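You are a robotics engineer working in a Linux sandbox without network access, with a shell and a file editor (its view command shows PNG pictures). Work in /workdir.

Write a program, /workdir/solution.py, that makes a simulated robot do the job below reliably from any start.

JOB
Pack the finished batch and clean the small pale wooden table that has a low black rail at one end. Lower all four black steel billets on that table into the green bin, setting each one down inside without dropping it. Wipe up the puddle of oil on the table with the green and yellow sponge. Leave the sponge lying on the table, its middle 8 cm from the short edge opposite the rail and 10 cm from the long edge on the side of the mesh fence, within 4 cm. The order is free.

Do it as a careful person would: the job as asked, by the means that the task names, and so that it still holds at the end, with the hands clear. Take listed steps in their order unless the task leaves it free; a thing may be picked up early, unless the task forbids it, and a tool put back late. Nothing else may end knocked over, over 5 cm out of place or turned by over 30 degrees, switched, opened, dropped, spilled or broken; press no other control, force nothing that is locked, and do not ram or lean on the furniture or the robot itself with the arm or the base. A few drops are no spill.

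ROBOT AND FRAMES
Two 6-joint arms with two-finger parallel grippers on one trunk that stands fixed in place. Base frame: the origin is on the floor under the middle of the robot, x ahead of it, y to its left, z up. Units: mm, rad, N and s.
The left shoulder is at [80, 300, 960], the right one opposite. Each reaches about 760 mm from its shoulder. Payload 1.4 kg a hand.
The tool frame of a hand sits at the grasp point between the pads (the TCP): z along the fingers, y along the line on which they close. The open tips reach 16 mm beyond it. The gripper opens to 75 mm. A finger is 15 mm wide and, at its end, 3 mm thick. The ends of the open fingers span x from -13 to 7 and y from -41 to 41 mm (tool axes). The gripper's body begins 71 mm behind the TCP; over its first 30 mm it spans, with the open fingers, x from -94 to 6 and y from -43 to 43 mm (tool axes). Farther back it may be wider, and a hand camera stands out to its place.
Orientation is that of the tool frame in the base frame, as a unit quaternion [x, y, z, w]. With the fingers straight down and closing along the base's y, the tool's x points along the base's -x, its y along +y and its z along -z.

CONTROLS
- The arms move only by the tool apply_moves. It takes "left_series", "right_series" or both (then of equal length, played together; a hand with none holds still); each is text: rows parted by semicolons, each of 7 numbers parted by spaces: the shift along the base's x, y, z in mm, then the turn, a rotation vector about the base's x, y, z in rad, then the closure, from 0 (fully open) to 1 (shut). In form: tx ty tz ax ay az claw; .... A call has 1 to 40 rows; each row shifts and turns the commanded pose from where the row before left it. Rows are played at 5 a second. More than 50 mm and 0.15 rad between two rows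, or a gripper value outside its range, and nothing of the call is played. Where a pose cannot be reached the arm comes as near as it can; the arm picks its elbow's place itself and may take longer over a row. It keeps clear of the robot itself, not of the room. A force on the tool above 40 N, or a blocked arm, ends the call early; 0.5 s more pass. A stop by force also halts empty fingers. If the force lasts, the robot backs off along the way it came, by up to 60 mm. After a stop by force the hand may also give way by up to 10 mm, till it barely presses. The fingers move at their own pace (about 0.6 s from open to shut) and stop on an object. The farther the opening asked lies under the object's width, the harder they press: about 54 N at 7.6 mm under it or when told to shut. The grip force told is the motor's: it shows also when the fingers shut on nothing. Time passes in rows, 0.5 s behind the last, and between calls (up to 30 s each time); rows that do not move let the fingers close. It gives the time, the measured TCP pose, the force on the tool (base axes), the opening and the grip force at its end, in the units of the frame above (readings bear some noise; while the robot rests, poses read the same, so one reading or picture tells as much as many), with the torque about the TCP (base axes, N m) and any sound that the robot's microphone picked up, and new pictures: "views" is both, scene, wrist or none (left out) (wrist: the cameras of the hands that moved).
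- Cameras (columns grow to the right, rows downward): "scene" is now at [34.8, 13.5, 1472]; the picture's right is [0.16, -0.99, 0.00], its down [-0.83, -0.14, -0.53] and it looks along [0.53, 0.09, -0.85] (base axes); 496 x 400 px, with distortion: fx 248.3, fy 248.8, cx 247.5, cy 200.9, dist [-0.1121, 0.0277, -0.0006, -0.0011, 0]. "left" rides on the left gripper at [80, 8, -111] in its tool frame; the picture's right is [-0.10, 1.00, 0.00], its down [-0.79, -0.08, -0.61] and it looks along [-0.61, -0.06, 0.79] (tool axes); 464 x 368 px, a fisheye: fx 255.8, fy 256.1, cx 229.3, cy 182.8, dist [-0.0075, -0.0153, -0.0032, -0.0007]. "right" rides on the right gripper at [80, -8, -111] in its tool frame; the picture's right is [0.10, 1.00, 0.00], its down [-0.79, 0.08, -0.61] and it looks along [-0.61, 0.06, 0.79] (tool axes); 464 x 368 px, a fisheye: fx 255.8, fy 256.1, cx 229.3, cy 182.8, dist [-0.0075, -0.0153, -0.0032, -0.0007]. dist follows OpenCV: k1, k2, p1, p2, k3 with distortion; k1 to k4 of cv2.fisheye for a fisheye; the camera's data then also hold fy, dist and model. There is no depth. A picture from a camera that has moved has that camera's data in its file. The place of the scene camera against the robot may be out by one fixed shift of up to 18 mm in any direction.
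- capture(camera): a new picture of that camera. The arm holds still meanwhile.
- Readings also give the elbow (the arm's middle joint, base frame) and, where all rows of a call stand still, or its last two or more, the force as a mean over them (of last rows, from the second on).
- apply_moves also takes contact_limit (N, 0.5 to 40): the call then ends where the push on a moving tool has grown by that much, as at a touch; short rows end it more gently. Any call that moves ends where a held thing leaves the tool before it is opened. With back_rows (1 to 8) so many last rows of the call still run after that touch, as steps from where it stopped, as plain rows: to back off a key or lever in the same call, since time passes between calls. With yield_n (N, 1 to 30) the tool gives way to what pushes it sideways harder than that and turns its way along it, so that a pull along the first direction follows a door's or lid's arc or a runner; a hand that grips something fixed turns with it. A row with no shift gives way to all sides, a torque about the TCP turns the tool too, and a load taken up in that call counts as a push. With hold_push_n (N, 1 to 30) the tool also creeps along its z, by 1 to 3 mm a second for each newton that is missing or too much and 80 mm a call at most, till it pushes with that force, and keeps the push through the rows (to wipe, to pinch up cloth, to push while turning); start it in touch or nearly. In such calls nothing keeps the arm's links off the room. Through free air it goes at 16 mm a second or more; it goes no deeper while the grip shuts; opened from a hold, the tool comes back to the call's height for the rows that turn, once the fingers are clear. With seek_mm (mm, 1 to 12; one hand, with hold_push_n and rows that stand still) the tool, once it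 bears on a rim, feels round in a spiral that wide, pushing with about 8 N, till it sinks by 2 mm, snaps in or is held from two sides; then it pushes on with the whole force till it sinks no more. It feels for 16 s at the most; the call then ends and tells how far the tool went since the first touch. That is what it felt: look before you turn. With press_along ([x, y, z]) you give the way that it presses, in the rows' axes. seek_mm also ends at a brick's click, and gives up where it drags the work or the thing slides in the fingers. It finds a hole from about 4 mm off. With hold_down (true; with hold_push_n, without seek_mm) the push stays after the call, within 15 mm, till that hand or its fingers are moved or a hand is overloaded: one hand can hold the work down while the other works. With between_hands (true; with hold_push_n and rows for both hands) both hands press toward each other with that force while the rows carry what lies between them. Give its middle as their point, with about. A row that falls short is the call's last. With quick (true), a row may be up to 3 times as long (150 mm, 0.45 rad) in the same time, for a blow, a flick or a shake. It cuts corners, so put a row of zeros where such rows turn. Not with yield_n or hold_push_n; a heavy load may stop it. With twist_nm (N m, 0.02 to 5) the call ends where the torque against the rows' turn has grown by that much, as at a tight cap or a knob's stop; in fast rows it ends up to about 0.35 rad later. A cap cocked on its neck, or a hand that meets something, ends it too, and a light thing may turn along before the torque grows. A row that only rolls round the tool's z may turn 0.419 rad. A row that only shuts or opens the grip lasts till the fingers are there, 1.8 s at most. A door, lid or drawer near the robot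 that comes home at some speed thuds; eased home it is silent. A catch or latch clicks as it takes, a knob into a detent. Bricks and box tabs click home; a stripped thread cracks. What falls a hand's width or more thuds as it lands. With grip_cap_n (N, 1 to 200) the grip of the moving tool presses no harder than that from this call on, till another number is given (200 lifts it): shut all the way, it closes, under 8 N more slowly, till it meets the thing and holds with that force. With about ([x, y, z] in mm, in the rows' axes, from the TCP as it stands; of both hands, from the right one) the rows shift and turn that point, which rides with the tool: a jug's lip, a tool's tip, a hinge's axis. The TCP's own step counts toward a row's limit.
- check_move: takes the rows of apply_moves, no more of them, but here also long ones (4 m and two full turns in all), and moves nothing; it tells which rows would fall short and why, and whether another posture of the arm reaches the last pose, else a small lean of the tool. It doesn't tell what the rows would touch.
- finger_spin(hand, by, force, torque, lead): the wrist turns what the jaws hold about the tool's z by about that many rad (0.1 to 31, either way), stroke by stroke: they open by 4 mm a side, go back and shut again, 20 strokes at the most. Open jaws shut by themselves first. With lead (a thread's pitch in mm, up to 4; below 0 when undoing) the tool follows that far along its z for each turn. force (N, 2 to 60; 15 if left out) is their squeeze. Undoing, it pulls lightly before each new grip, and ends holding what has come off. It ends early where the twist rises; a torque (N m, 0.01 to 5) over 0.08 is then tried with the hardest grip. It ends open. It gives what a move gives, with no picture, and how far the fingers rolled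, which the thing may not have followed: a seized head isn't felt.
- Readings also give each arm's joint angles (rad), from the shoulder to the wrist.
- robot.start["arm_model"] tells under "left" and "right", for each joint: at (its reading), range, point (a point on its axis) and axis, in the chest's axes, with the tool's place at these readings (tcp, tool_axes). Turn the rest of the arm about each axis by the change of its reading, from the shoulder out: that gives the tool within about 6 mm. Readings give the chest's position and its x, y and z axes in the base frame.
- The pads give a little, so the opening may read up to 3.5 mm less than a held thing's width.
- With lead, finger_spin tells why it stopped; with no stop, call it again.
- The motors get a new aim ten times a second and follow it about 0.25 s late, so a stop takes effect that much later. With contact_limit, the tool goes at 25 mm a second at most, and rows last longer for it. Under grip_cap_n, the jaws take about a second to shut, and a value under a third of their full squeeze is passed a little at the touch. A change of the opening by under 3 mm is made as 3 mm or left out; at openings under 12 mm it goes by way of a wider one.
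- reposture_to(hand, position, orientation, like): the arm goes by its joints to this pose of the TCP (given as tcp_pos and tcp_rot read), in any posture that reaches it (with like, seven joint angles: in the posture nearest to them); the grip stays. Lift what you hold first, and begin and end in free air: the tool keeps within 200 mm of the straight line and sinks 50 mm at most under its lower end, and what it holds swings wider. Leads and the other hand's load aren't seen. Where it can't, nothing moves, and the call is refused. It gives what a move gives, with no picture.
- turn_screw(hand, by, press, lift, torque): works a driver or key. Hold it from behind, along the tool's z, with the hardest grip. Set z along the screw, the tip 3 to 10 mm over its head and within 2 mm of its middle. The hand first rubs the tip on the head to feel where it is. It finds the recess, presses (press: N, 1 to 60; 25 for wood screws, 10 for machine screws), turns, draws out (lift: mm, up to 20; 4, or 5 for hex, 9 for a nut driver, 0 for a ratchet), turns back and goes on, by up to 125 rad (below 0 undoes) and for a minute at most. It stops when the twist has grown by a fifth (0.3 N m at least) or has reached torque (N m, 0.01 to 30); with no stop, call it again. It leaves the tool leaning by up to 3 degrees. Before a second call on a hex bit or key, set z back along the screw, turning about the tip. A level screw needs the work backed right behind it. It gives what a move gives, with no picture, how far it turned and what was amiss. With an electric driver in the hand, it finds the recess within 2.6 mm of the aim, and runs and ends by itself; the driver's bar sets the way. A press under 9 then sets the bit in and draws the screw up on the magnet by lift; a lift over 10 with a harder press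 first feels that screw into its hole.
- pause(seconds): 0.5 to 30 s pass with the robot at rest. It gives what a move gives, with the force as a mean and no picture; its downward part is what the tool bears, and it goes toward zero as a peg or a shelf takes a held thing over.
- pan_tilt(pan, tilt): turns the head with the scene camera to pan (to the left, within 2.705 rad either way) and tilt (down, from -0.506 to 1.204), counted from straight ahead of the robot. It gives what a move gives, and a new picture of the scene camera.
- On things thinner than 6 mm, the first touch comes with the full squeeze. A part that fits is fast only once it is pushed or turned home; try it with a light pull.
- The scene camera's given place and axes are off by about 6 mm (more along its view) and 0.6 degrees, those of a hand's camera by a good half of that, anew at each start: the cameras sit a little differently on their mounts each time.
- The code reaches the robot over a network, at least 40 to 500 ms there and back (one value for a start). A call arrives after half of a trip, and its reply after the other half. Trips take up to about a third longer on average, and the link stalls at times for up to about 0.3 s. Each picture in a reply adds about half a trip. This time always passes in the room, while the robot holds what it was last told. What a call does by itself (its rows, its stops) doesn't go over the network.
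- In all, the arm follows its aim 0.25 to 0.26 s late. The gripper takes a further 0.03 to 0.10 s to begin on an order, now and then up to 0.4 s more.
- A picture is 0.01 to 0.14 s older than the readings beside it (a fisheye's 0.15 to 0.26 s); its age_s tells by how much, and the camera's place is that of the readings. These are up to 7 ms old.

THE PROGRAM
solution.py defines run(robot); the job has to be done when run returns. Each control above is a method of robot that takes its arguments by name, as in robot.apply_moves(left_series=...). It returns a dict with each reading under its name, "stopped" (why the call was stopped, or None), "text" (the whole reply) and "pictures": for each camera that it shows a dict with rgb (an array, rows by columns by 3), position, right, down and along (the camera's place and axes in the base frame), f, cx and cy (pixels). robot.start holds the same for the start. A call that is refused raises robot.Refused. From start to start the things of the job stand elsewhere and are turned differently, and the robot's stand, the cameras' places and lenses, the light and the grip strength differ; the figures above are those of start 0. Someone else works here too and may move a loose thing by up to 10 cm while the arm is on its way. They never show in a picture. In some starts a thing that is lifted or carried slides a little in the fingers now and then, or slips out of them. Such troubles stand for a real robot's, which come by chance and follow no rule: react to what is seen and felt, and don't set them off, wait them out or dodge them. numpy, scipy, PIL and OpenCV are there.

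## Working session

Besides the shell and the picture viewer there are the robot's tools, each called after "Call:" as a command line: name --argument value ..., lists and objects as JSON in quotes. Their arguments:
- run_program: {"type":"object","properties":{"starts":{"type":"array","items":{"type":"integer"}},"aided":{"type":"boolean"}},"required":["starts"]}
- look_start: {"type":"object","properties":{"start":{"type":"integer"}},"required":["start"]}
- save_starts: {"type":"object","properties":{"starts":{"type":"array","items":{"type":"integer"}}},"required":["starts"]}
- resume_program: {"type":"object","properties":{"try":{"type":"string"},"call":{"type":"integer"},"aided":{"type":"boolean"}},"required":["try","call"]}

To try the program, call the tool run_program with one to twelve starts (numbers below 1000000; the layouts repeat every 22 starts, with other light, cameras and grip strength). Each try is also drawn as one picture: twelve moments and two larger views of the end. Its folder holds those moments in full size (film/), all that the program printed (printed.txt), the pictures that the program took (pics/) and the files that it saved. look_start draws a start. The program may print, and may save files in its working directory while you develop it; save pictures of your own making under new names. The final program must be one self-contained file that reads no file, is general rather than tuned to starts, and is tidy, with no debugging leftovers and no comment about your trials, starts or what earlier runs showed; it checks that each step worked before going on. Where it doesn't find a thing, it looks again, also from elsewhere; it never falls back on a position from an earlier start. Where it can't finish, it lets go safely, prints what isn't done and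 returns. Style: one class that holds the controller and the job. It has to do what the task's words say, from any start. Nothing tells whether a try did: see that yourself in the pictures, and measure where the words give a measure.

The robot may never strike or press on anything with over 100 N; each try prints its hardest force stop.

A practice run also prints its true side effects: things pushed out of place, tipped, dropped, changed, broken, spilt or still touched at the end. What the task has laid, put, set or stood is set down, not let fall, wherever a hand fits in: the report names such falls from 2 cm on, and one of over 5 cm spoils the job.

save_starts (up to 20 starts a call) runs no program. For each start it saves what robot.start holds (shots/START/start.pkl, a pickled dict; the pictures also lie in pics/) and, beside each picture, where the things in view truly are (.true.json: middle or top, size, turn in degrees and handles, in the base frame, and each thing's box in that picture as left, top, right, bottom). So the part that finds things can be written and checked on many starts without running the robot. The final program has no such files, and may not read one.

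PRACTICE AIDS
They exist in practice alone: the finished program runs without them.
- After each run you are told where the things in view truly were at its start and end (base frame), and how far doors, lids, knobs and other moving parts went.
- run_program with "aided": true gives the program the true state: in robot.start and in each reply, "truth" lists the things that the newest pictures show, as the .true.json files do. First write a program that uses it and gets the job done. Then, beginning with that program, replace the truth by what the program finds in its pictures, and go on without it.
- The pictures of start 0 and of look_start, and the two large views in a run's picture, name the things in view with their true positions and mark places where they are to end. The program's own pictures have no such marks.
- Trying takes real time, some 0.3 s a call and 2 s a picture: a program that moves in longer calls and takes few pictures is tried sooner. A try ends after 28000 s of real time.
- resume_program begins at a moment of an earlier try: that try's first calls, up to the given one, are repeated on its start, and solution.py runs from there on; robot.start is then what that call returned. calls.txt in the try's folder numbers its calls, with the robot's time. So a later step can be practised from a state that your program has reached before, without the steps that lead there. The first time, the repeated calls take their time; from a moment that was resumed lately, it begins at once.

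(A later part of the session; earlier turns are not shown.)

```bash
cd /workdir && cat src/a_geometry.py src/b_vision.py
```

```text
"""Packs four billets into the bin, wipes up the oil and lays the sponge in its place.

Solid models of the table and of the things on it are fitted to the outlines in each picture.  That
tells where the things are, and how far each arm truly is from where it reads.  Grips and places are
then chosen by the room that they leave for the hand.
"""
from collections import Counter
from copy import copy
from itertools import combinations, product
from types import SimpleNamespace as Record

import cv2
import numpy as np
from scipy.linalg import block_diag
from scipy.spatial import ConvexHull
from scipy.spatial.transform import Rotation

# Sizes in mm.  The table's frame: origin at the corner of its top that lies opposite the rail
# and on the fence's side, x toward the rail, y away from the fence, z up.  A thing's frame:
# origin in the middle of its foot, x along its length (the bin's toward its low wall).
TABLE = np.array([453.0, 348.5])
TABLE_HEIGHT = 720.0
BIN_INSIDE, BIN_FLOOR, BIN_RIM = np.array([109.0, 67.0]), 4.0, 124.6
SIZES = {"billet": np.array([98.0, 32.2, 32.6]), "sponge": np.array([94.4, 64.0, 30.5])}
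SPONGE_GOAL = np.array([80.0, 100.0])
SPOTS = np.stack(np.meshgrid(*(np.arange(8, size - 6, 2.0) for size in TABLE), 0, indexing="ij"), -1)[:, :, 0]
FULL_OPENING = 75.0
PAD_MIDDLE = (-2.0, 0.0, 7.0)
GRIP_POINT = {"billet": (4.0, 0.0, 20.0), "sponge": (0.0, 0.0, 20.0)}
WEIGHT = {"billet": 7.7, "sponge": 0.0}
SPREAD = {"billet": 54.0, "sponge": FULL_OPENING}
SQUEEZE = {"billet": 0.0, "sponge": 38.0}
GRIPPED = {"billet": 32.5, "sponge": 39.0}
RELEASE = {"billet": 45.0, "sponge": FULL_OPENING}
PITCHES = np.radians([*range(0, 49, 4), -6, -12, -18])
LEANS = np.radians([0, -10, 10, -16, 16, -22, 22])
BERTH = np.array([53.0, 28.5])
ENOUGH_ROOM, AMPLE_ROOM, PICK_RESERVE = 0.5, 7.0, 2.0
ELBOW, EASY_POSTURE = 2, np.array([0.0, 0.6, 1.4, 0.9, 1.57, 0.0])
# An arm's bias: what its six joints read too little (rad), then a shift of the whole arm.
BIAS_DOUBT = np.diag(np.square([0.03] * 6 + [12.0] * 3))
# How far (rad) friction makes each joint trail its command, and the joints' stiffness (N mm / rad).
FRICTION = np.array([0.003, 0.010, 0.006, 0.004, 0.004, 0.004])
STIFFNESS = np.array([80e3, 80e3, 80e3, 10e3, 10e3, 10e3])
# How much farther (rad) the joints keep from their ends each time that a move proves out of reach.
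JOINT_RESERVES = (0.0, 0.06, 0.12, 0.2)
# The plane of the base frame behind which the robot lets no part of a hand go at table height.
TRUNK_FRONT = 170.0
NOTHING, PALE, DARK, GREEN, YELLOW, SHEEN = range(6)
# Colours (in front, behind) between which no outline can be relied on.
FAINT_OUTLINES = [(GREEN, SHEEN), (DARK, NOTHING), (PALE, GREEN), (PALE, SHEEN)]
# How far (pixels) outlines are sought in each round of a fit.
NARROW, MEDIUM, WIDE = (6, 4, 3, 3), (16, 10, 6, 4, 3, 3), (40, 25, 14, 8, 4, 3, 3)
STEADY = np.zeros((6, 6))
SCENE_DOUBT = np.diag(np.square([15, 15, 15, 0.02, 0.02, 0.05]))
TRAVEL_HEIGHT = 185.0
VIEWPOINT = (70.0, 174.0)
COUNTS = {"bin": 1, "sponge": 1, "billet": 4}
WIPING_PUSH, WIPING_ROUNDS, WIPING_MARGIN, DRAG = 6.0, 3, 10.0, 0.6
# Half the length and width of that part of the pinched sponge that surely wipes, and how far it goes
# past the oil.
WIPED, OVERSHOOT = np.array([32.0, 0.0]), np.array([8.0, 15.0])
PATIENCE = 6


# ---------------------------------------------------------------- frames and solids

def frame(place=(0, 0, 0), turn=(0, 0, 0)):
    """A 4 x 4 pose from a place and a rotation vector or matrix."""
    pose = np.eye(4)
    turn = np.array(turn, float)
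    pose[:3, :3] = turn if turn.ndim == 2 else Rotation.from_rotvec(turn).as_matrix()
    pose[:3, 3] = place
    return pose


def flat(x, y, yaw, z=0.0):
    return frame((x, y, z), (0, 0, yaw))


def raised(pose, lift):
    return frame((0, 0, lift)) @ pose


def yaw_of(pose):
    return np.arctan2(pose[1, 0], pose[0, 0])


def carry(pose, points):
    return np.asarray(points, float) @ pose[:3, :3].T + pose[:3, 3]


def inverse(pose):
    return frame(-pose[:3, :3].T @ pose[:3, 3], pose[:3, :3].T)


def gap(start, goal):
    """Shift and rotation vector, in the outer frame, that take one pose to another."""
    turn = Rotation.from_matrix(goal[:3, :3] @ start[:3, :3].T).as_rotvec()
    return np.r_[goal[:3, 3] - start[:3, 3], turn]


def apart(start, goal):
    """How far two poses are apart in mm, a turn counting as at 80 mm from its axis."""
    way = gap(start, goal)
    return max(np.linalg.norm(way[:3]), 80 * np.linalg.norm(way[3:]))


def nudged(pose, step):
    """The opposite of gap."""
    return frame(pose[:3, 3] + step[:3], Rotation.from_rotvec(step[3:]).as_matrix() @ pose[:3, :3])


def unit(vectors):
    return vectors / (np.linalg.norm(vectors, axis=-1, keepdims=True) + 1e-12)


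def solid(corners, colour, spacing=4.0):
    """A convex solid: its faces, and points along its edges with the two faces that meet there."""
    corners = np.array(corners, float)
    faces = np.unique(ConvexHull(corners).equations.round(5), axis=0)
    on_face = abs(corners @ faces[:, :3].T + faces[:, 3]) < 0.05
    rows = []
    for a, b in combinations(range(len(faces)), 2):
        ends = corners[on_face[:, a] & on_face[:, b]]
        if len(ends) == 2:
            count = max(1, round(np.linalg.norm(ends[1] - ends[0]) / spacing))
            step = (ends[1] - ends[0]) / count
            rows += [(ends[0] + (k + 0.5) * step, step, faces[a, :3], faces[b, :3])
                     for k in range(count)]
    return Record(corners=corners, faces=faces, edges=np.array(rows), colour=colour)


def box(xs, ys, zs, colour):
    return solid(list(product(xs, ys, zs)), colour)


def rounded(half_a, half_b, radius):
    """The outline of a rectangle with rounded corners."""
    return [(sa * (half_a - radius + radius * np.cos(t)), sb * (half_b - radius + radius * np.sin(t)))
            for sa, sb, t in product((-1, 1), (-1, 1), np.radians([11, 45, 79]))]


def table_solids():
    """The top, which runs on beneath the rail, and the rail, of which only the lower edge is sharp."""
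    top = box((0, TABLE[0] + 100), (0, TABLE[1]), (-0.5, 0), PALE)
    rail = box((TABLE[0], TABLE[0] + 17), (0, TABLE[1]), (20, 32), DARK)
    top.edges = top.edges[top.edges[:, 0, 0] < TABLE[0]]
    rail.edges = rail.edges[rail.edges[:, 0, 2] < 20.5]
    return [top, rail]


def bin_solids():
    x, y = BIN_INSIDE
    parts = [box((-x, x), (-y, y), (BIN_FLOOR - 0.1, BIN_FLOOR), SHEEN)]
    walls = [[(-113.4, 70.3, 0), (-x, 70.3, 0), (-114.6, 75, BIN_RIM), (-x, 75, BIN_RIM)],
             [(x, 70.3, 0), (112.3, 70.3, 0), (113, 70.3, 68.4), (117, 70.3, 68.4)]]
    parts += [solid([(a, side * b, c) for a, b, c in wall for side in (-1, 1)], GREEN) for wall in walls]
    flank = [*product((-113.4, 112.3), (y, 70.3), [0]), *product((-114.6, 117), (71, 75), [BIN_RIM])]
    flange = [*product((110.7, 114.2), (62.4, 71.7), [60]), *product((113, 116.5), (64.7, 74), [BIN_RIM])]
    return parts + [solid(np.multiply(part, (1, side, 1)), GREEN)
                    for part in (flank, flange) for side in (-1, 1)]


def billet_solids():
    """The black bar, tapered at one end, and the bright ground face at its other end."""
    bar, face = [(-49.3, 0.61), (-37.6, 1), (46.9, 1)], [(48.8, 0.89), (49, 0.89)]
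    profile = rounded(16.05, 16.05, 5.7)
    return [solid([(x, k * a, 16.5 + k * b) for a, b in profile for x, k in sections], colour)
            for sections, colour in ((bar, DARK), (face, PALE))]


def finger_solids(opening):
    """The two fingers in the tool's frame, from sections (z, back, front, thickness)."""
    sections = [(15, -3.2, 5.5, 3), (10.9, -9.3, 5.6, 3.7), (-10.7, -24.8, 6.1, 6.9), (-60, -95, 7.1, 26.1)]
    return [solid([(x, side * (opening / 2 + y), z) for z, back, front, thickness in part
                   for x in (back, front) for y in (0, thickness)], DARK, 2.5)
            for side in (-1, 1) for part in (sections[:3], sections[2:])]


SHAPES = {
    "table": table_solids(),
    "bin": bin_solids(),
    "billet": billet_solids(),
    "sponge": [solid([(a, b, z) for a, b in rounded(47.2, 32, 7.5) for z in heights], colour)
               for heights, colour in (((1.5, 25), YELLOW), ((25, 30.5), GREEN))],
    "fingers": finger_solids(FULL_OPENING),
}
# The rest of a hand in the tool's frame: body, motor, wrist, the camera's stalk, the camera.
HAND = [box((-94, 7), (-43, 43), (-101, -60), DARK), box((-74, -14), (-30, 30), (-170, -101), DARK),
        box((-90, 5), (-45, 45), (-240, -170), DARK), box((-14, 70), (-15, 15), (-127, -118), DARK),
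        solid([(x, y, z) for x, z in ((100, -122), (84, -102), (64, -118), (80, -138))
               for y in (-22, 22)], DARK)]


def thing(kind, pose, doubt=(8.0, 8.0, 0.1), free=(0, 1, 5), held=False):
    """A thing with its pose, the three ways in which that may be off, and their covariance."""
    return Record(kind=kind, solids=SHAPES[kind], pose=pose, free=list(free), held=held, fallen=False,
                  doubt=np.diag(np.square(doubt)), shown=0.0, seen=0.0)


def weight_of(load):
    return WEIGHT[load.kind] if load else 0.0


def displace(item, step):
    """Moves a thing by a step in its three free ways."""
    twist = np.zeros(6)
    twist[item.free] = step
    item.pose = item.pose @ frame(twist[:3], twist[3:])


def cast(things, origin, rays):
    """Where rays first meet the things: distance, number of the thing (or -1) and colour."""
    depth = np.full(len(rays), np.inf)
    owner = np.full(len(rays), -1)
    colour = np.full(len(rays), NOTHING)
    for number, item in enumerate(things):
        start, way = carry(inverse(item.pose), origin), rays @ item.pose[:3, :3]
        for part in item.solids:
            slope = way @ part.faces[:, :3].T + 1e-12
            reach = -(part.faces[:, :3] @ start + part.faces[:, 3]) / slope
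            enter = np.where(slope < 0, reach, -np.inf).max(1)
            hit = (enter < np.where(slope > 0, reach, np.inf).min(1)) & (enter > 0) & (enter < depth)
            depth[hit], owner[hit], colour[hit] = enter[hit], number, part.colour
    return depth, owner, colour


# ---------------------------------------------------------------- pictures

def camera_pose(picture):
    axes = np.array([picture["right"], picture["down"], picture["along"]], float).T
    return frame(picture["position"], Rotation.from_matrix(axes).as_matrix())


def to_pixels(lens, local):
    """Pixels of points given in the camera's frame."""
    x, y, z = np.moveaxis(local, -1, 0)
    k = lens["dist"]
    if lens["model"] == "fisheye":
        r = np.hypot(x, y) + 1e-9
        t = np.minimum(np.arctan2(r, z), 1.5)
        scale = t * np.polyval([k[3], k[2], k[1], k[0], 1], t * t) / r
        a, b = x * scale, y * scale
    else:
        x, y = x / np.maximum(z, 1e-6), y / np.maximum(z, 1e-6)
        r2 = x * x + y * y
        scale = np.polyval([k[4], k[1], k[0], 1], np.minimum(r2, 3.0))
        a = x * scale + 2 * k[2] * x * y + k[3] * (r2 + 2 * x * x)
        b = y * scale + 2 * k[3] * x * y + k[2] * (r2 + 2 * y * y)
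    return np.stack([lens["f"] * a + lens["cx"], lens["fy"] * b + lens["cy"]], -1)


def project(view, points):
    return to_pixels(view.lens, carry(inverse(view.pose), points))


def sample(image, pixels):
    """The image at these pixels (any leading shape); zero outside it."""
    shape = pixels.shape[:-1]
    spots = np.clip(pixels.reshape(-1, 2), -1e4, 1e4).astype(np.float32)
    spots = np.pad(spots, ((0, -len(spots) % 512 + 512), (0, 0))).reshape(-1, 512, 2)
    values = cv2.remap(image, spots, None, cv2.INTER_LINEAR)
    return values.reshape(-1, *image.shape[2:])[:int(np.prod(shape))].reshape(shape + image.shape[2:])


def make_view(picture, pose):
    """A picture with the camera's pose and a mask of the pixels that can be used."""
    rgb = picture["rgb"].astype(np.float32)
    rows, columns = np.indices(rgb.shape[:2])
    clear = np.ones(rgb.shape[:2], np.float32)
    if picture["model"] == "fisheye":
        clear[np.hypot(columns - picture["cx"], rows - picture["cy"]) > 0.98 * picture["f"]] = 0
    return Record(lens=picture, rgb=rgb, pose=pose, clear=clear)


def ramp(values, low, high):
    return np.clip((values - low) / (high - low), 0, 1)


def table_white(view, things):
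    """The colour of the bare table in this view; the whole picture stands in where little of it shows."""
    spots = np.stack(np.meshgrid(*(np.arange(10, size, 15) for size in TABLE), [0]), -1).reshape(-1, 3)
    origin, pixels = view.pose[:3, 3], project(view, spots)
    bare = (cast(things, origin, unit(spots - origin))[2] == PALE) & (sample(view.clear, pixels) > 0.99)
    probes = sample(view.rgb, pixels)[bare] if bare.sum() > 30 else view.rgb.reshape(-1, 3)
    paleness = probes.min(1)
    low, high = np.percentile(paleness, [60, 95])
    return np.median(probes[(paleness >= low) & (paleness <= high)], axis=0) + 1


def sort_colours(view, white):
    """Rates how well each pixel fits each of the colours."""
    red, green, blue = np.moveaxis(view.rgb / white, -1, 0)
    light = (red + green + blue) / 3
    view.tones = {PALE: light, DARK: -light, SHEEN: 2 * (red + blue),
                  GREEN: 3 * (green - red), YELLOW: 2 * (red - blue)}
    view.glow = cv2.GaussianBlur(light, (0, 0), 3)
    smooth = {key: cv2.GaussianBlur(tone, (0, 0), 0.7) for key, tone in view.tones.items()}
    greenness = ramp(smooth[GREEN] / (smooth[PALE] + 0.1), 0.12, 0.42)
    yellowness = ramp(smooth[YELLOW] / (smooth[PALE] + 0.1), 0.35, 0.75) * (1 - greenness)
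    grey = (1 - greenness) * (1 - yellowness)
    pale = ramp(smooth[PALE], 0.42, 0.62)
    view.maps = {PALE: grey * pale, DARK: grey * (1 - pale), GREEN: greenness, YELLOW: yellowness,
                 SHEEN: np.zeros_like(grey)}


def outlines(view, things):
    """Points of the things' outlines that should show as a change of colour in this view."""
    origin = view.pose[:3, 3]
    parts = [(number, part.colour, part.edges @ item.pose[:3, :3].T, item.pose[:3, 3])
             for number, item in enumerate(things) for part in item.solids]
    owner = np.concatenate([np.full(len(edges), number) for number, _, edges, _ in parts])
    inner = np.concatenate([np.full(len(edges), colour) for _, colour, edges, _ in parts])
    point = np.concatenate([edges[:, 0] + place for _, _, edges, place in parts])
    step, first, second = np.concatenate([edges[:, 1:] for _, _, edges, _ in parts]).transpose(1, 0, 2)
    sight = point - origin
    pixel = project(view, point)
    keep = ((sight * first).sum(1) * (sight * second).sum(1) < 0) & (sample(view.clear, pixel) > 0.99)
    owner, inner, point, step, sight, pixel = (a[keep] for a in (owner, inner, point, step, sight, pixel))
    outward = unit(np.cross(step, sight))
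    outward *= np.sign((outward * (first + second)[keep]).sum(1))[:, None]
    distance = np.linalg.norm(sight, axis=1)
    _, owner_in, colour_in = cast(things, origin, unit(unit(sight) - 0.003 * outward))
    depth_out, _, outer = cast(things, origin, unit(unit(sight) + 0.008 * outward))
    keep = (owner_in == owner) & (colour_in == inner) & (outer != inner) & (depth_out > distance - 8)
    for faint in FAINT_OUTLINES:
        keep &= (inner != faint[0]) | (outer != faint[1])
    along = project(view, point + step) - pixel
    normal = unit(along)[:, ::-1] * (1, -1)
    normal *= np.sign((normal * (project(view, point + outward) - pixel)).sum(1))[:, None]
    weight = np.minimum(np.linalg.norm(along, axis=1) / 4, 1)
    return Record(owner=owner[keep], inner=inner[keep], outer=outer[keep], point=point[keep],
                  pixel=pixel[keep], normal=normal[keep], weight=weight[keep])


def match(view, edge, window):
    """How far along its normal each outline point finds its change of colour (nan: nowhere)."""
    fine = window <= 6
    pitch, width = (0.5, 3) if fine else (1.0, 3)
    offsets = np.arange(-window / pitch - width, window / pitch + width + 1) * pitch
    line = edge.pixel[:, None] + offsets[:, None] * edge.normal[:, None]
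    aside = edge.normal[:, None, ::-1] * (1.2, -1.2)
    profile = np.zeros(line.shape[:2], np.float32)
    crease = (edge.inner == SHEEN) & (edge.outer == GREEN)
    inner, outer = (np.where((side == SHEEN) & ~crease, GREEN, side) for side in (edge.inner, edge.outer))
    for colour in (DARK, PALE, YELLOW, GREEN, SHEEN):
        sign = (inner == colour) * 1.0 - (outer == colour)
        rows = sign != 0
        image = (view.tones if fine else view.maps)[colour]
        profile[rows] = sign[rows, None] * np.mean(
            [sample(image, line[rows] + k * aside[rows]) for k in (-1, 0, 1)], axis=0)
    kernel = np.r_[np.ones(width), 0, -np.ones(width)][None] / width
    change = cv2.filter2D(profile, -1, kernel)
    if fine:
        change /= 0.2 + sample(view.glow, line)
    change *= cv2.erode(sample(view.clear, line), np.ones_like(kernel, np.uint8)) > 0.99
    change, offsets = change[:, width:-width], offsets[width:-width]
    best = (change * np.exp(-(offsets / (3 * window if fine else window)) ** 2)).argmax(1)
    inside = (best > 0) & (best < len(offsets) - 1)
    best = np.clip(best, 1, len(offsets) - 2)
    before, peak, after = (change[np.arange(len(best)), best + k] for k in (-1, 0, 1))
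    between = np.clip(0.5 * (after - before) / np.maximum(2 * peak - before - after, 1e-6), -1, 1)
    return np.where(inside & (peak > (0.14 if fine else 0.3)), offsets[best] + between * pitch, np.nan)


def align(view, things, camera_doubt, windows, start=None):
    """Fits copies of the camera and of the things to the outlines in the view.

    The unknowns are six for the camera and three for each thing; start is a first step in them.
    Each copy tells how much outline it should show, and which share of that was seen."""
    view, things = copy(view), [copy(item) for item in things]
    doubt = block_diag(camera_doubt, *(item.doubt for item in things))
    stiffness = normal_matrix = np.linalg.inv(doubt + 1e-10 * np.eye(len(doubt)))
    spans = [slice(6 + 3 * number, 9 + 3 * number) for number in range(len(things))]
    moved = np.zeros(len(doubt))

    def advance(step):
        moved[:] += step
        before, view.pose = view.pose, nudged(view.pose, step[:6])
        for item, span in zip(things, spans):
            displace(item, step[span])
            if item.held:
                item.pose = view.pose @ inverse(before) @ item.pose

    if start is not None:
        advance(np.linalg.cholesky(doubt + 1e-12 * np.eye(len(doubt))) @ start)
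    for window in windows:
        edge = outlines(view, things)
        miss = match(view, edge, window) if len(edge.point) else np.zeros(0)
        found = ~np.isnan(miss)
        for number, item in enumerate(things):
            weight = edge.weight * (edge.owner == number)
            item.shown = weight.sum()
            item.seen = weight[found & (abs(miss) < (3 if item.held else 1.5))].sum() / (item.shown + 1e-6)
        if not found.any():
            continue
        point, pixel, normal, owner, weight, miss = (
            column[found] for column in (edge.point, edge.pixel, edge.normal, edge.owner, edge.weight, miss))
        slope = np.stack([((project(view, point + 0.1 * axis) - pixel) * normal).sum(1) / 0.1
                          for axis in np.eye(3)], 1)
        jacobian = np.zeros((len(point), len(doubt)))
        jacobian[:, :6] = -np.c_[slope, np.cross(point - view.pose[:3, 3], slope)]
        for number, item in enumerate(things):
            rows = (owner == number) & (window <= max(MEDIUM) or item.held)
            local = slope[rows] @ item.pose[:3, :3]
            twist = np.c_[local, np.cross(carry(inverse(item.pose), point[rows]), local)]
            jacobian[rows, spans[number]] = twist[:, item.free]
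            if item.held:
                jacobian[rows, :6] = 0
        scale = max(0.6, window / 5)
        step = np.zeros(len(doubt))
        for softness in (3, 2, 1, 1, 1):
            trust = weight / (1 + ((miss - jacobian @ step) / (softness * scale)) ** 2) / (2 * scale) ** 2
            normal_matrix = stiffness + jacobian.T @ (trust[:, None] * jacobian)
            step = np.linalg.solve(normal_matrix, jacobian.T @ (trust * miss) - stiffness @ moved)
        advance(step)
    doubt = np.linalg.inv(normal_matrix)
    for item, span in zip(things, spans):
        item.doubt = doubt[span, span]
    matched = sum(item.shown * item.seen for item in things)
    return Record(view=view, things=things, camera_doubt=doubt[:6, :6],
                  seen=matched / (sum(item.shown for item in things) + 1e-6),
                  merit=matched - moved @ stiffness @ moved)


def best_alignment(view, things, camera_doubt):
    """Aligns with ever wider windows, and then from scattered starts, until the fit is good."""
    scatter = np.random.default_rng(0).normal(size=(10, 6 + 3 * len(things)))
    attempts = [(NARROW, None), (MEDIUM, None), (WIDE, None)] + [(MEDIUM, start) for start in scatter]
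    fits = []
    for windows, start in attempts:
        fits.append(align(view, things, camera_doubt, windows, start))
        best = max(fits, key=lambda fit: fit.merit)
        if len(fits) > 1 and best.seen > 0.85:
            break
    return best


def cover(view, placed, margin):
    """A mask of the pixels that these (solids, pose) pairs hide, grown by a margin."""
    mask = np.zeros(view.clear.shape, np.uint8)
    for solids, pose in placed:
        for part in solids:
            pixels = project(view, carry(pose, np.r_[part.corners, part.edges[:, 0]]))
            cv2.fillConvexPoly(mask, cv2.convexHull(np.clip(pixels, -2000, 2000).round().astype(np.int32)), 1)
    return cv2.dilate(mask, cv2.getStructuringElement(cv2.MORPH_ELLIPSE, (2 * margin + 1,) * 2))


def from_above(view, image, xs, ys, height):
    """The image as it lies on a level plane, on a grid of xs by ys."""
    return sample(image, project(view, np.stack(np.broadcast_arrays(xs[:, None], ys, height), -1)))


def best_place(layers, xs, ys, yaws):
    """Score and pose at which rectangles cover the most evidence.

    Each layer is (evidence on the grid of xs by ys, x span, y span, weight)."""
    pitch = xs[1] - xs[0]
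    reach = int(max(np.hypot(max(map(abs, a)), max(map(abs, b))) for _, a, b, _ in layers) / pitch) + 1
    dx, dy = np.mgrid[-reach:reach + 1, -reach:reach + 1] * pitch
    scores = np.zeros((len(yaws), len(xs), len(ys)))
    for score, yaw in zip(scores, yaws):
        own = dx * np.cos(yaw) + dy * np.sin(yaw), dy * np.cos(yaw) - dx * np.sin(yaw)
        for evidence, *spans, weight in layers:
            kernel = np.prod([ramp(np.minimum(at - low, high - at), -pitch / 2, pitch / 2)
                              for at, (low, high) in zip(own, spans)], axis=0)
            kernel /= kernel.sum()
            score += weight * cv2.filter2D(evidence, -1, kernel, borderType=cv2.BORDER_CONSTANT)
    turn, row, column = np.unravel_index(scores.argmax(), scores.shape)
    return scores.max(), flat(xs[row], ys[column], yaws[turn])


def find_table(view):
    """The likeliest pose of the table in a view whose pose is in the base frame."""
    xs, ys = np.arange(0, 1200, 10.0), np.arange(-800, 800, 10.0)
    bright = from_above(view, (1 - 2 * view.maps[DARK]) * view.clear, xs, ys, TABLE_HEIGHT)
    green = from_above(view, view.maps[GREEN], xs, ys, TABLE_HEIGHT)
    x, y = TABLE / 2
    layers = [(bright + green, (-x, x), (-y, y), 1), (bright, (-x - 40, -x), (-y, y), -0.25),
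              (bright, (-x, x), (y, y + 40), -0.25), (bright, (-x, x), (-y - 40, -y), -0.25)]
    _, middle = best_place(layers, xs, ys, np.radians(np.arange(-80, 81, 4)))
    return middle @ frame((-x, -y, TABLE_HEIGHT))


def find_thing(view, kind, others):
    """Score (-1 to 1) and pose of the likeliest thing of this kind on the table, besides the others."""
    xs, ys = (np.arange(-60, size + 60, 4.0) for size in TABLE)
    on_table = np.outer(abs(xs - TABLE[0] / 2) < TABLE[0] / 2, abs(ys - TABLE[1] / 2) < TABLE[1] / 2)
    colour = view.maps[GREEN] + view.maps[YELLOW]
    if kind == "billet":
        floors = [(item.solids[:1], item.pose) for item in others if item.kind == "bin"]
        colour = np.where(cover(view, floors, 0), 1 - colour, view.maps[DARK])
    evidence = ((2 * colour - 1) * view.clear).astype(np.float32)
    for item in others:
        if item.kind != "table":
            hidden = cover(view, [(item.solids, item.pose)], 1) > 0
            alike = (item.kind == "billet") == (kind == "billet")
            evidence[hidden] = 0 if alike else np.maximum(evidence[hidden], 0)
    x, y, z = (114, 71, 66) if kind == "bin" else SIZES[kind] / (2, 2, 1) - 2
    planes = [from_above(view, evidence, xs, ys, height) for height in (2, z)]
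    layers = [(np.where(on_table, plane, np.float32(-0.2)), (-x, x), (-y, y), 0.5) for plane in planes]
    return best_place(layers, xs, ys, np.radians(np.arange(-90, 90, 6)))


def discover(view, kind, others):
    """A thing of this kind that the view shows besides the others, or None."""
    score, pose = find_thing(view, kind, others)
    if score < 0.3:
        return None
    poses = [pose, pose @ flat(0, 0, np.pi)]
    if kind == "billet" and any(lies_in(pose, item) for item in others if item.kind == "bin"):
        poses = [frame((0, 0, BIN_FLOOR)) @ pose for pose in poses]
    found = max((align(view, others + [thing(kind, pose)], STEADY, MEDIUM).things[-1] for pose in poses),
                key=lambda item: item.shown * (item.seen - 0.5))
    return found if found.seen > 0.6 and found.shown > 10 else None


def in_doubt(item, share):
    """Whether the last picture should have shown a thing, and showed less than this share of its outline."""
    return item.shown > 12 and item.seen < share


def lies_in(pose, container):
    return bool((abs(carry(inverse(container.pose), pose[:3, 3])[:2]) < BIN_INSIDE).all())


def find_oil(view, things):
    """Two masks over SPOTS: where the table's top is yellower than its wood, and where it shows at all."""
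    hidden = cover(view, [(item.solids[item.kind == "table":], item.pose) for item in things], 3)
    pixels = project(view, SPOTS)
    shown = sample(view.clear * (1 - hidden), pixels) > 0.99
    red, green, blue = np.moveaxis(sample(cv2.GaussianBlur(view.rgb, (0, 0), 0.7), pixels), -1, 0) + 5
    tint = np.log((red + green) / (2 * blue))
    if shown.mean() < 0.1:
        return np.zeros_like(shown), np.zeros_like(shown)
    oily = shown & (tint > np.median(tint[shown]) + 0.11)
    return cv2.morphologyEx(oily.astype(np.uint8), cv2.MORPH_OPEN, np.ones((3, 3), np.uint8)) > 0, shown
```

```bash
cd /workdir && cat src/c_arm.py src/d_job.py
```

```text
# ---------------------------------------------------------------- arms

def make_arm(name, start):
    """An arm's joints, its camera's mount and what is known of their errors."""
    model = start["arm_model"][name]
    chest = frame(start["chest position"], np.transpose(start["chest axes"]))
    joints = np.flatnonzero(np.any(model["axis"], axis=1))
    zero, limits, points, axes = (np.array(model[key], float)[joints]
                                  for key in ("at", "range", "point", "axis"))
    limits += (0.08, -0.08)
    limits[ELBOW, 0] = 0.55
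    tool_axes = Rotation.from_matrix(np.transpose(model["tool_axes"])).as_matrix()
    tcp = frame(start[name + "_tcp_pos"], Rotation.from_quat(start[name + "_tcp_rot"]).as_matrix())
    return Record(name=name, side=1 if name == "left" else -1, joints=joints, zero=zero, limits=limits,
                  points=carry(chest, points), axes=unit(axes) @ chest[:3, :3].T,
                  tool=chest @ frame(model["tcp"], tool_axes),
                  mount=inverse(tcp) @ camera_pose(start["pictures"][name]), mount_doubt=25 * np.eye(3),
                  bias=np.zeros(9), doubt=BIAS_DOUBT.copy(), last_look=zero, white=None, lag=np.zeros(6),
                  opening=FULL_OPENING, bearing=0.0, load=None, grip=None)


def forward(arm, angles):
    """The tool's poses in the base frame, and their Jacobians, for rows of joint angles."""
    poses = np.tile(np.eye(4), (len(angles), 1, 1))
    axes, points = [], []
    for axis, point, change in zip(arm.axes, arm.points, (angles - arm.zero).T):
        axes.append(poses[:, :3, :3] @ axis)
        points.append(poses[:, :3, :3] @ point + poses[:, :3, 3])
        poses[:, :3, :3] = poses[:, :3, :3] @ Rotation.from_rotvec(change[:, None] * axis).as_matrix()
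        poses[:, :3, 3] = points[-1] - poses[:, :3, :3] @ point
    poses = poses @ arm.tool
    shifts = np.cross(axes, poses[:, :3, 3] - np.array(points))
    return poses, np.concatenate([shifts, axes], -1).transpose(1, 2, 0)


def backward(arm, goals):
    """Joint angles that come nearest to these poses in the base frame, and what is missing (mm)."""
    lever = np.array([1, 1, 1, 150, 150, 150.0])
    angles = np.tile(EASY_POSTURE, (len(goals), 1))
    for _ in range(30):
        poses, jacobians = forward(arm, angles)
        turns = Rotation.from_matrix(goals[:, :3, :3] @ poses[:, :3, :3].transpose(0, 2, 1)).as_rotvec()
        miss = np.c_[goals[:, :3, 3] - poses[:, :3, 3], turns] * lever
        jacobians = jacobians * lever[:, None]
        for _ in range(2):
            across = jacobians.transpose(0, 2, 1)
            step = np.linalg.solve(across @ jacobians + 30 * np.eye(6), across @ miss[..., None])[..., 0]
            stuck = np.where(step < 0, angles <= arm.limits[:, 0], angles >= arm.limits[:, 1])
            jacobians = jacobians * ~stuck[:, None]
        step *= 0.4 / np.maximum(abs(step).max(1, keepdims=True), 0.4)
        angles = np.clip(angles + step, *arm.limits.T)
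    return angles, np.linalg.norm(miss, axis=1)


def series(arm, steps):
    """Steps (shift and turn in the base frame) with the arm's opening, as the robot takes them."""
    closure = 1 - arm.opening / FULL_OPENING
    rows = (" ".join(f"{value:.4f}" for value in (*step, closure)) for step in steps)
    return {arm.name + "_series": ";".join(rows)}


def surface(solids, every):
    """Points spread over the edges of these solids."""
    return np.concatenate([np.r_[part.corners, part.edges[::every, 0]] for part in solids])


def hand_points(opening):
    return np.r_[surface(HAND, 1), surface(finger_solids(opening), 2)]


def clearances(poses, points, things):
    """How far these points, carried by each of the poses, keep from each solid of the things."""
    points = np.c_[points, np.ones(len(points))].T.astype(np.float32)
    rooms = [np.full(len(poses), 100.0)]
    for item in things:
        local = (inverse(item.pose) @ np.array(poses)).astype(np.float32) @ points
        rooms += [(part.faces.astype(np.float32) @ local).max(1).min(1)
                  for part in item.solids if part.colour not in (PALE, SHEEN)]
    return np.array(rooms)


def tightest(rooms):
    """A smooth minimum down the rows, so that the best choice keeps evenly clear of everything."""
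    return -1.5 * np.log(np.exp(-np.clip(rooms, -100, 100) / 1.5).sum(0))


def grips_on(kind):
    """The poses in the tool's frame of a thing held by its middle: each pitch, from either end."""
    tools = [flat(0, 0, yaw) @ frame(GRIP_POINT[kind], (0, np.pi - pitch, 0))
             for yaw in (0, np.pi) for pitch in PITCHES]
    return np.array([frame(PAD_MIDDLE) @ inverse(tool) for tool in tools])


def tipped(pose, lean, tilt):
    """A billet's pose on level ground, rocked about its length and its width till it stands on an edge."""
    middle = frame((0, 0, SIZES["billet"][2] / 2))
    rocked = pose @ middle @ frame(turn=(lean, 0, 0)) @ frame(turn=(0, tilt, 0)) @ inverse(middle)
    return raised(rocked, pose[2, 3] - carry(rocked, SHAPES["billet"][0].corners)[:, 2].min())


def block_points(kind):
    """Points round and along the lower half of a thing."""
    x, y, z = SIZES[kind] / 2
    return surface([box((-x, x), span, (0, z), DARK) for span in ((-y, 0), (0, y))], 1)


def viewpoint(x, y):
    return frame((x, y, TRAVEL_HEIGHT + 20), (0, np.pi - 0.1, 0))


def over_table(poses, margin):
    return (abs(np.asarray(poses)[..., :2, 3] - TABLE / 2) < TABLE / 2 - margin).all(-1)


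def line(start, goal, shares):
    return [nudged(start, gap(start, goal) * share) for share in shares]


def round_over(oil, yaw, slide):
    """The sponge's poses at the four corners of a round that wipes across these points, widthwise.

    slide (-1 to 1, lengthwise and widthwise) shifts the round as far as it still covers them."""
    own = carry(flat(0, 0, -yaw), oil)[:, :2]
    middle, half = (own.max(0) + own.min(0)) / 2, np.ptp(own, axis=0) / 2
    needed = half - WIPED
    reach = np.maximum(needed + OVERSHOOT, (6, 30))
    middle += np.multiply(slide, reach - needed)
    return [flat(0, 0, yaw) @ flat(*(middle + reach * signs), 0)
            for signs in ((-1, -1), (-1, 1), (1, 1), (1, -1))]


# ---------------------------------------------------------------- the controller and the job

class PackAndClean:
    """Keeps a model of the table and of both hands in the table's frame, and works from it.

    A step that does not turn out as planned raises a RuntimeError; the hand is then freed,
    the table is looked over anew and the work goes on from what is seen."""

    def __init__(self, robot):
        self.robot = robot
        self.reading = robot.start
        self.arms = [make_arm(name, robot.start) for name in ("left", "right")]
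        self.working = list(self.arms)
        self.stand = frame((0, 0, -TABLE_HEIGHT))
        self.head = None
        self.things = []
        self.oil = np.zeros(SPOTS.shape[:2], bool)
        self.oil_found = False

    # ------------------------------------------------------------ moving

    def angles(self, arm):
        return np.array(self.reading[arm.name + "_joint angles"])[arm.joints]

    def tcp(self, arm):
        """Where the tool truly is, as far as is known."""
        poses, _ = forward(arm, self.angles(arm)[None] + arm.bias[:6])
        return frame(arm.bias[6:]) @ self.stand @ poses[0]

    def postures(self, arm, goals, reserve=0.0):
        """The joint readings that put the tool truly at these poses, and what is missing (mm)."""
        biased = copy(arm)
        biased.zero, biased.limits = arm.zero - arm.bias[:6], arm.limits + (reserve, -reserve)
        return backward(biased, inverse(frame(arm.bias[6:]) @ self.stand) @ np.array(goals))

    def backhanded(self, poses):
        """Which of these poses turn the hand so far round that the wrist might wind up the wrong way."""
        return poses[:, :3, 1] @ self.stand[:3, 1] < -0.75

    def holding(self, arm):
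        return self.reading[arm.name + "_opening"] > 12 and self.reading[arm.name + "_grasp_force"] > 1.2

    def in_reach(self, arm, steps):
        merged = np.add.reduceat(steps, range(0, len(steps), (len(steps) - 1) // 40 + 1))
        return "fall short" not in self.robot.check_move(**series(arm, merged))["text"]

    def send(self, arm, steps):
        self.reading = self.robot.apply_moves(**series(arm, steps))

    def play(self, arm, steps):
        """Plays steps and checks that the load stays.

        Tells whether they ran to their end: a load that only gives in the fingers cuts them short."""
        for first in range(0, len(steps), 40):
            self.send(arm, steps[first:first + 40])
            trouble = "out of reach" if "out of reach" in self.reading["text"] else self.reading["stopped"]
            if arm.load and self.holding(arm):
                arm.load.pose = self.tcp(arm) @ arm.grip
            elif arm.load:
                trouble, arm.load = f"the {arm.load.kind} slipped out", None
            if trouble:
                arm.lag, arm.bearing = np.zeros(6), weight_of(arm.load)
                if arm.load and "left the tool" in trouble:
                    return False
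                raise RuntimeError(f"{arm.name} hand: {trouble}")
        return True

    def course(self, arm, path, bearing, reserve):
        """The steps along a path, each joint led by its friction and by its give under weight and drag."""
        angles = np.r_[[self.angles(arm)], self.postures(arm, path, reserve)[0]]
        weights = np.interp(range(len(angles)), (0, 4), (arm.bearing, bearing))
        friction = FRICTION * (1 + abs(bearing) / 20)
        lags = [arm.lag]
        for change in np.diff(angles, axis=0):
            lags.append(np.clip(lags[-1] + 5 * change, -friction, friction))
        heading = np.pad(np.diff(np.array(path)[:, :2, 3], axis=0), ((1, 1), (0, 0)))
        heading /= np.maximum(np.linalg.norm(heading, axis=1, keepdims=True), 1.5)
        forces = np.c_[DRAG * heading * np.maximum(-weights, 0)[:, None], weights]
        give = (forces[:, None] @ forward(arm, angles)[1][:, :3])[:, 0] / STIFFNESS
        poses, _ = forward(arm, angles + lags + give)
        steps = []
        for step in map(gap, poses, poses[1:]):
            parts = int(max(np.linalg.norm(step[:3]) / 48, np.linalg.norm(step[3:]) / 0.14)) + 1
            steps += [step / parts] * parts
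        return Record(steps=steps + [np.zeros(6)], end=angles[-1], lag=lags[-1], friction=friction)

    def follow(self, arm, path, bearing):
        """Plays a path, or one as close to it as the joints allow; tells whether it ran to its end."""
        for reserve in JOINT_RESERVES:
            course = self.course(arm, path, bearing, reserve)
            if self.in_reach(arm, course.steps):
                break
        if not self.play(arm, course.steps):
            return False
        lag = course.lag + 0.5 * (course.end - self.angles(arm))
        arm.lag, arm.bearing = np.clip(lag, -course.friction, course.friction), bearing
        return True

    def go(self, arm, *goals, pace=30.0, bearing=None):
        """Moves the tool along straight lines, by at most pace mm a row.

        bearing (N, below zero to press down) changes the weight that the hand bears from now on."""
        for _ in range(4):
            path = [self.tcp(arm)]
            for goal in goals:
                way = gap(path[-1], goal)
                rows = 1.6 * max(np.linalg.norm(way[:3]) / pace, np.linalg.norm(way[3:]) / 0.12)
                phases = np.linspace(0, np.pi, max(int(rows), 4) + 2)[1:]
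                path += line(path[-1], goal, (1 - np.cos(phases)) / 2)
            if self.follow(arm, path[1:], arm.bearing if bearing is None else bearing):
                return
        raise RuntimeError(f"{arm.name} hand: its load keeps sliding")

    def rest(self, arm):
        """Waits till the arm stands still, since a picture is older than the readings."""
        for _ in range(4):
            before = self.tcp(arm)
            self.play(arm, np.zeros((1, 6)))
            if apart(before, self.tcp(arm)) < 1.5:
                break

    def settle(self, arm, goal):
        """Takes out what the soft joints left over."""
        for _ in range(2):
            if apart(self.tcp(arm), goal) > 3:
                self.go(arm, goal, pace=5)

    def lower(self, arm, goal):
        """Goes straight down to a goal, after lining up above it; backs off if it is held up."""
        above = raised(goal, self.tcp(arm)[2, 3] - goal[2, 3])
        if apart(self.tcp(arm), above) > 3:
            self.go(arm, raised(above, -4), pace=5)
        for _ in range(2):
            self.go(arm, goal, pace=10)
            short = self.tcp(arm)[2, 3] - goal[2, 3]
            if short < 7:
                return
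            if short > 18:
                break
        self.go(arm, raised(self.tcp(arm), short + 10), pace=10)
        raise RuntimeError(f"{arm.name} hand: it met something on its way down")

    def lift(self, arm):
        """Rises clear of the ground with whatever the hand holds, and takes a look."""
        self.go(arm, raised(self.tcp(arm), 45), pace=10, bearing=weight_of(arm.load))
        self.look(arm)

    def travel(self, arm, goal):
        """Goes across to the goal: low where the way is clear, else above everything on the table."""
        here = self.tcp(arm)
        ends = [raised(pose, max(here[2, 3], goal[2, 3]) - pose[2, 3]) for pose in (here, goal)]
        way = np.array(line(*ends, np.linspace(0, 1, 20)))
        points = hand_points(FULL_OPENING)
        if arm.load:
            points = np.r_[points, carry(arm.grip, block_points(arm.load.kind))]
        unwinding = self.backhanded(way).any()
        if unwinding or not over_table(way, 0).all() or clearances(way, points, self.things).min() < 8:
            ends = [raised(pose, max(0, TRAVEL_HEIGHT - pose[2, 3])) for pose in ends]
        first, last = ([end] if end[2, 3] > pose[2, 3] + 8 else [] for end, pose in zip(ends, (here, goal)))
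        between = [viewpoint(*VIEWPOINT)] if unwinding else []
        self.go(arm, *first, *between, *last, goal, pace=30 if arm.load else 42)

    def set_opening(self, arm, opening):
        """Moves the fingers alone.  A soft thing that gives way ends the call early, which does no harm."""
        arm.opening = min(opening, FULL_OPENING)
        for _ in range(3):
            self.send(arm, np.zeros((4, 6)))
            if not self.reading["stopped"]:
                break
        return self.reading[arm.name + "_opening"]

    def loosen(self, arm):
        """Opens the fingers till they are clear of whatever is between them."""
        for _ in range(6):
            pressing = self.holding(arm)
            self.set_opening(arm, max(arm.opening, self.reading[arm.name + "_opening"]) + 12)
            if not pressing:
                break

    def park(self, but=None):
        """Takes the hands out of the way, beside the table."""
        for arm in [arm for arm in self.working if arm is not but]:
            middle = carry(inverse(self.stand), (*TABLE / 2, 0))[1] if self.things else 0
            aside = max(320, arm.side * middle + 360 * bool(self.things))
            self.travel(arm, self.stand @ frame((320, arm.side * aside, TABLE_HEIGHT + 220), (0, np.pi, 0)))
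            self.working = [other for other in self.working if other is not arm]

    # ------------------------------------------------------------ seeing

    def known(self, kind):
        return [item for item in self.things if item.kind == kind]

    def besides(self, *items):
        return [other for other in self.things if not any(other is item for item in items)]

    def lacking(self, kind):
        held = [arm for arm in self.arms if arm.load and arm.load.kind == kind]
        return COUNTS[kind] - len(self.known(kind) + held)

    def packed(self, item):
        return item.kind == "billet" and any(lies_in(item.pose, container) for container in self.known("bin"))

    def update_things(self, view, camera_doubt, held=()):
        """Fits camera and things to a view, and looks anew for those that are not where they were."""
        for item in self.things[1:]:
            item.doubt = item.doubt + np.diag(np.square([0.7, 0.7, 0.007]))
        things = self.things + list(held)
        fit = best_alignment(view, things, camera_doubt)
        for item, fitted in sorted(zip(self.things[1:], fit.things[1:]), key=lambda pair: pair[1].seen):
            if not in_doubt(fitted, 0.8):
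                continue
            rival = discover(fit.view, item.kind, [other for other in fit.things if other is not fitted])
            if rival and rival.seen > fitted.seen + 0.15:
                self.relocate(item, rival.pose)
                fit = best_alignment(view, things, camera_doubt)
        if fit.seen < 0.35:
            raise RuntimeError("the picture does not show what was expected")
        for item, fitted in zip(things, fit.things):
            vars(item).update(vars(fitted))
        self.things[1:] = [item for item in self.things[1:]
                           if not in_doubt(item, 0.3) or item.kind == "bin" or self.packed(item)]
        for kind in COUNTS:
            while self.lacking(kind) and (item := discover(fit.view, kind, self.things)):
                item.fallen = self.packed(item)
                self.things.append(item)
        return fit

    def relocate(self, item, pose):
        """Puts a thing where it was found anew, with what is packed in it."""
        if item.kind == "sponge" and pose[:3, 0] @ item.pose[:3, 0] < 0:
            pose = pose @ flat(0, 0, np.pi)
        riders = [other for other in self.things if item.kind == "bin" and self.packed(other)]
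        shift = pose @ inverse(item.pose)
        for moved in riders + [item]:
            vars(moved).update(vars(thing(moved.kind, shift @ moved.pose)), fallen=moved.fallen)

    def update_oil(self, view):
        if not self.lacking("bin") and not self.lacking("sponge"):
            oily, shown = find_oil(view, self.things)
            self.oil[shown] = oily[shown]
            self.oil_found |= self.oil.any()

    def find_the_table(self):
        """Turns the head till it sees the table with the bin, and finds where the robot stands against it."""
        self.park()
        for pan, tilt in ((0, 1.0), (0, 0.8), (0.5, 0.9), (-0.5, 0.9)):
            self.reading = self.robot.pan_tilt(pan=pan, tilt=tilt)
            picture = self.reading["pictures"]["scene"]
            view = make_view(picture, camera_pose(picture))
            sort_colours(view, table_white(view, []))
            view.pose = inverse(find_table(view)) @ view.pose
            self.things = [thing("table", np.eye(4), (0, 0, 0))]
            sort_colours(view, table_white(view, self.things))
            for _ in range(2):
                if self.tried(self.update_things, view, SCENE_DOUBT):
                    view = best_alignment(view, self.things, SCENE_DOUBT).view
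            if self.known("bin") and self.things[0].seen > 0.6:
                stand = view.pose @ inverse(camera_pose(picture))
                middle = np.r_[TABLE / 2, 0]
                self.stand = frame(middle, (0, 0, yaw_of(stand))) @ frame(-carry(inverse(stand), middle))
                self.head = view.pose
                self.update_oil(view)
                return
        self.things = []
        raise RuntimeError("the table with the green bin was not found")

    def survey(self):
        """Looks over the whole table with the head's camera, the hands out of the way."""
        self.park()
        view = make_view(self.robot.capture(camera="scene")["pictures"]["scene"], self.head)
        sort_colours(view, table_white(view, self.things))
        self.update_oil(self.update_things(view, SCENE_DOUBT).view)

    def look(self, arm):
        """Takes a picture with a hand's camera; corrects the things, the grip and the arm's bias."""
        self.rest(arm)
        picture = self.robot.capture(camera=arm.name)["pictures"][arm.name]
        opening = self.reading[arm.name + "_opening"]
        tcp = self.tcp(arm)
        view = make_view(picture, tcp @ arm.mount)
        margin = 5 + int(2 * np.sqrt(arm.mount_doubt.max()))
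        bare = view.clear * (1 - cover(view, [([box((-100, 8), (-70, 70), (-140, -52), DARK)], tcp)], margin))
        view.clear = bare * (1 - cover(view, [(finger_solids(opening), tcp)], margin))
        held = []
        if arm.load and arm.load.kind == "billet":
            held = [thing("billet", tcp @ arm.grip, (1, 1, 0.015), (0, 2, 4), held=True)]
        elif arm.load:
            view.clear *= 1 - cover(view, [(arm.load.solids, tcp @ arm.grip)], 2 * margin)
        if arm.white is None:
            arm.white = table_white(view, self.things)
        sort_colours(view, arm.white)

        angles = self.angles(arm)
        drift = np.r_[0.004 + 0.02 * abs(angles - arm.last_look), 1, 1, 1]
        arm.doubt, arm.last_look = arm.doubt + np.diag(drift ** 2), angles
        jacobian = forward(arm, angles[None] + arm.bias[:6])[1][0]
        shifts, turns = self.stand[:3, :3] @ jacobian.reshape(2, 3, 6)
        shifts = shifts + np.cross(turns.T, view.pose[:3, 3] - tcp[:3, 3]).T
        effect = np.block([[shifts, np.eye(3)], [turns, np.zeros((3, 3))]])
        expected = effect @ arm.doubt @ effect.T
        fit = self.update_things(view, expected, held)
        if arm.mount_doubt.max() > 0.4 and opening > FULL_OPENING - 2:
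            self.calibrate(arm, fit.view, bare)
        gain = arm.doubt @ effect.T @ np.linalg.inv(expected)
        arm.bias = arm.bias + gain @ gap(tcp @ arm.mount, fit.view.pose)
        arm.doubt = arm.doubt - gain @ (expected - fit.camera_doubt) @ gain.T
        if held and in_doubt(held[0], 0.75):
            self.refit_grip(arm, fit.view, held[0])
        if arm.load:
            arm.load.pose = self.tcp(arm) @ arm.grip
        return fit.view

    def refit_grip(self, arm, view, held):
        """Finds where the held billet has slid to in the fingers."""
        loose = thing(held.kind, held.pose, (6, 6, 0.15), held.free, held=True)
        loose = best_alignment(view, self.things + [loose], STEADY).things[-1]
        if loose.seen > max(0.75, held.seen + 0.25) and loose.shown > 0.7 * held.shown:
            arm.grip = arm.mount @ inverse(view.pose) @ loose.pose

    def calibrate(self, arm, view, clear):
        """Finds the camera's place on the hand from the outlines of the open fingers."""
        view = copy(view)
        view.clear = clear
        fingers = thing("fingers", view.pose @ inverse(arm.mount), free=(0, 1, 2))
        fingers.doubt = arm.mount_doubt
        fingers = best_alignment(view, self.things + [fingers], STEADY).things[-1]
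        if fingers.seen > 0.7:
            arm.mount, arm.mount_doubt = inverse(fingers.pose) @ view.pose, fingers.doubt

    def overview(self, arm, x, y):
        """Looks down on the table from this place, or from as near to it as the arm reaches."""
        self.park(but=arm)
        self.working = [arm]
        poses = [viewpoint(at, y) for at in np.linspace(x, VIEWPOINT[0], 8)]
        arm.opening = FULL_OPENING
        self.travel(arm, poses[(self.postures(arm, poses)[1] < 0.5).argmax()])
        view = self.look(arm)
        if not self.oil_found:
            self.update_oil(view)

    def search(self):
        """Looks from several places with both hands, which also shows how each arm is off."""
        for arm in reversed(self.arms):
            self.overview(arm, *VIEWPOINT)
            self.overview(arm, 120, VIEWPOINT[1] + 70 * arm.side)
            if any(map(self.lacking, COUNTS)) or not self.oil_found:
                self.overview(arm, 220, VIEWPOINT[1] + 90 * arm.side)
```

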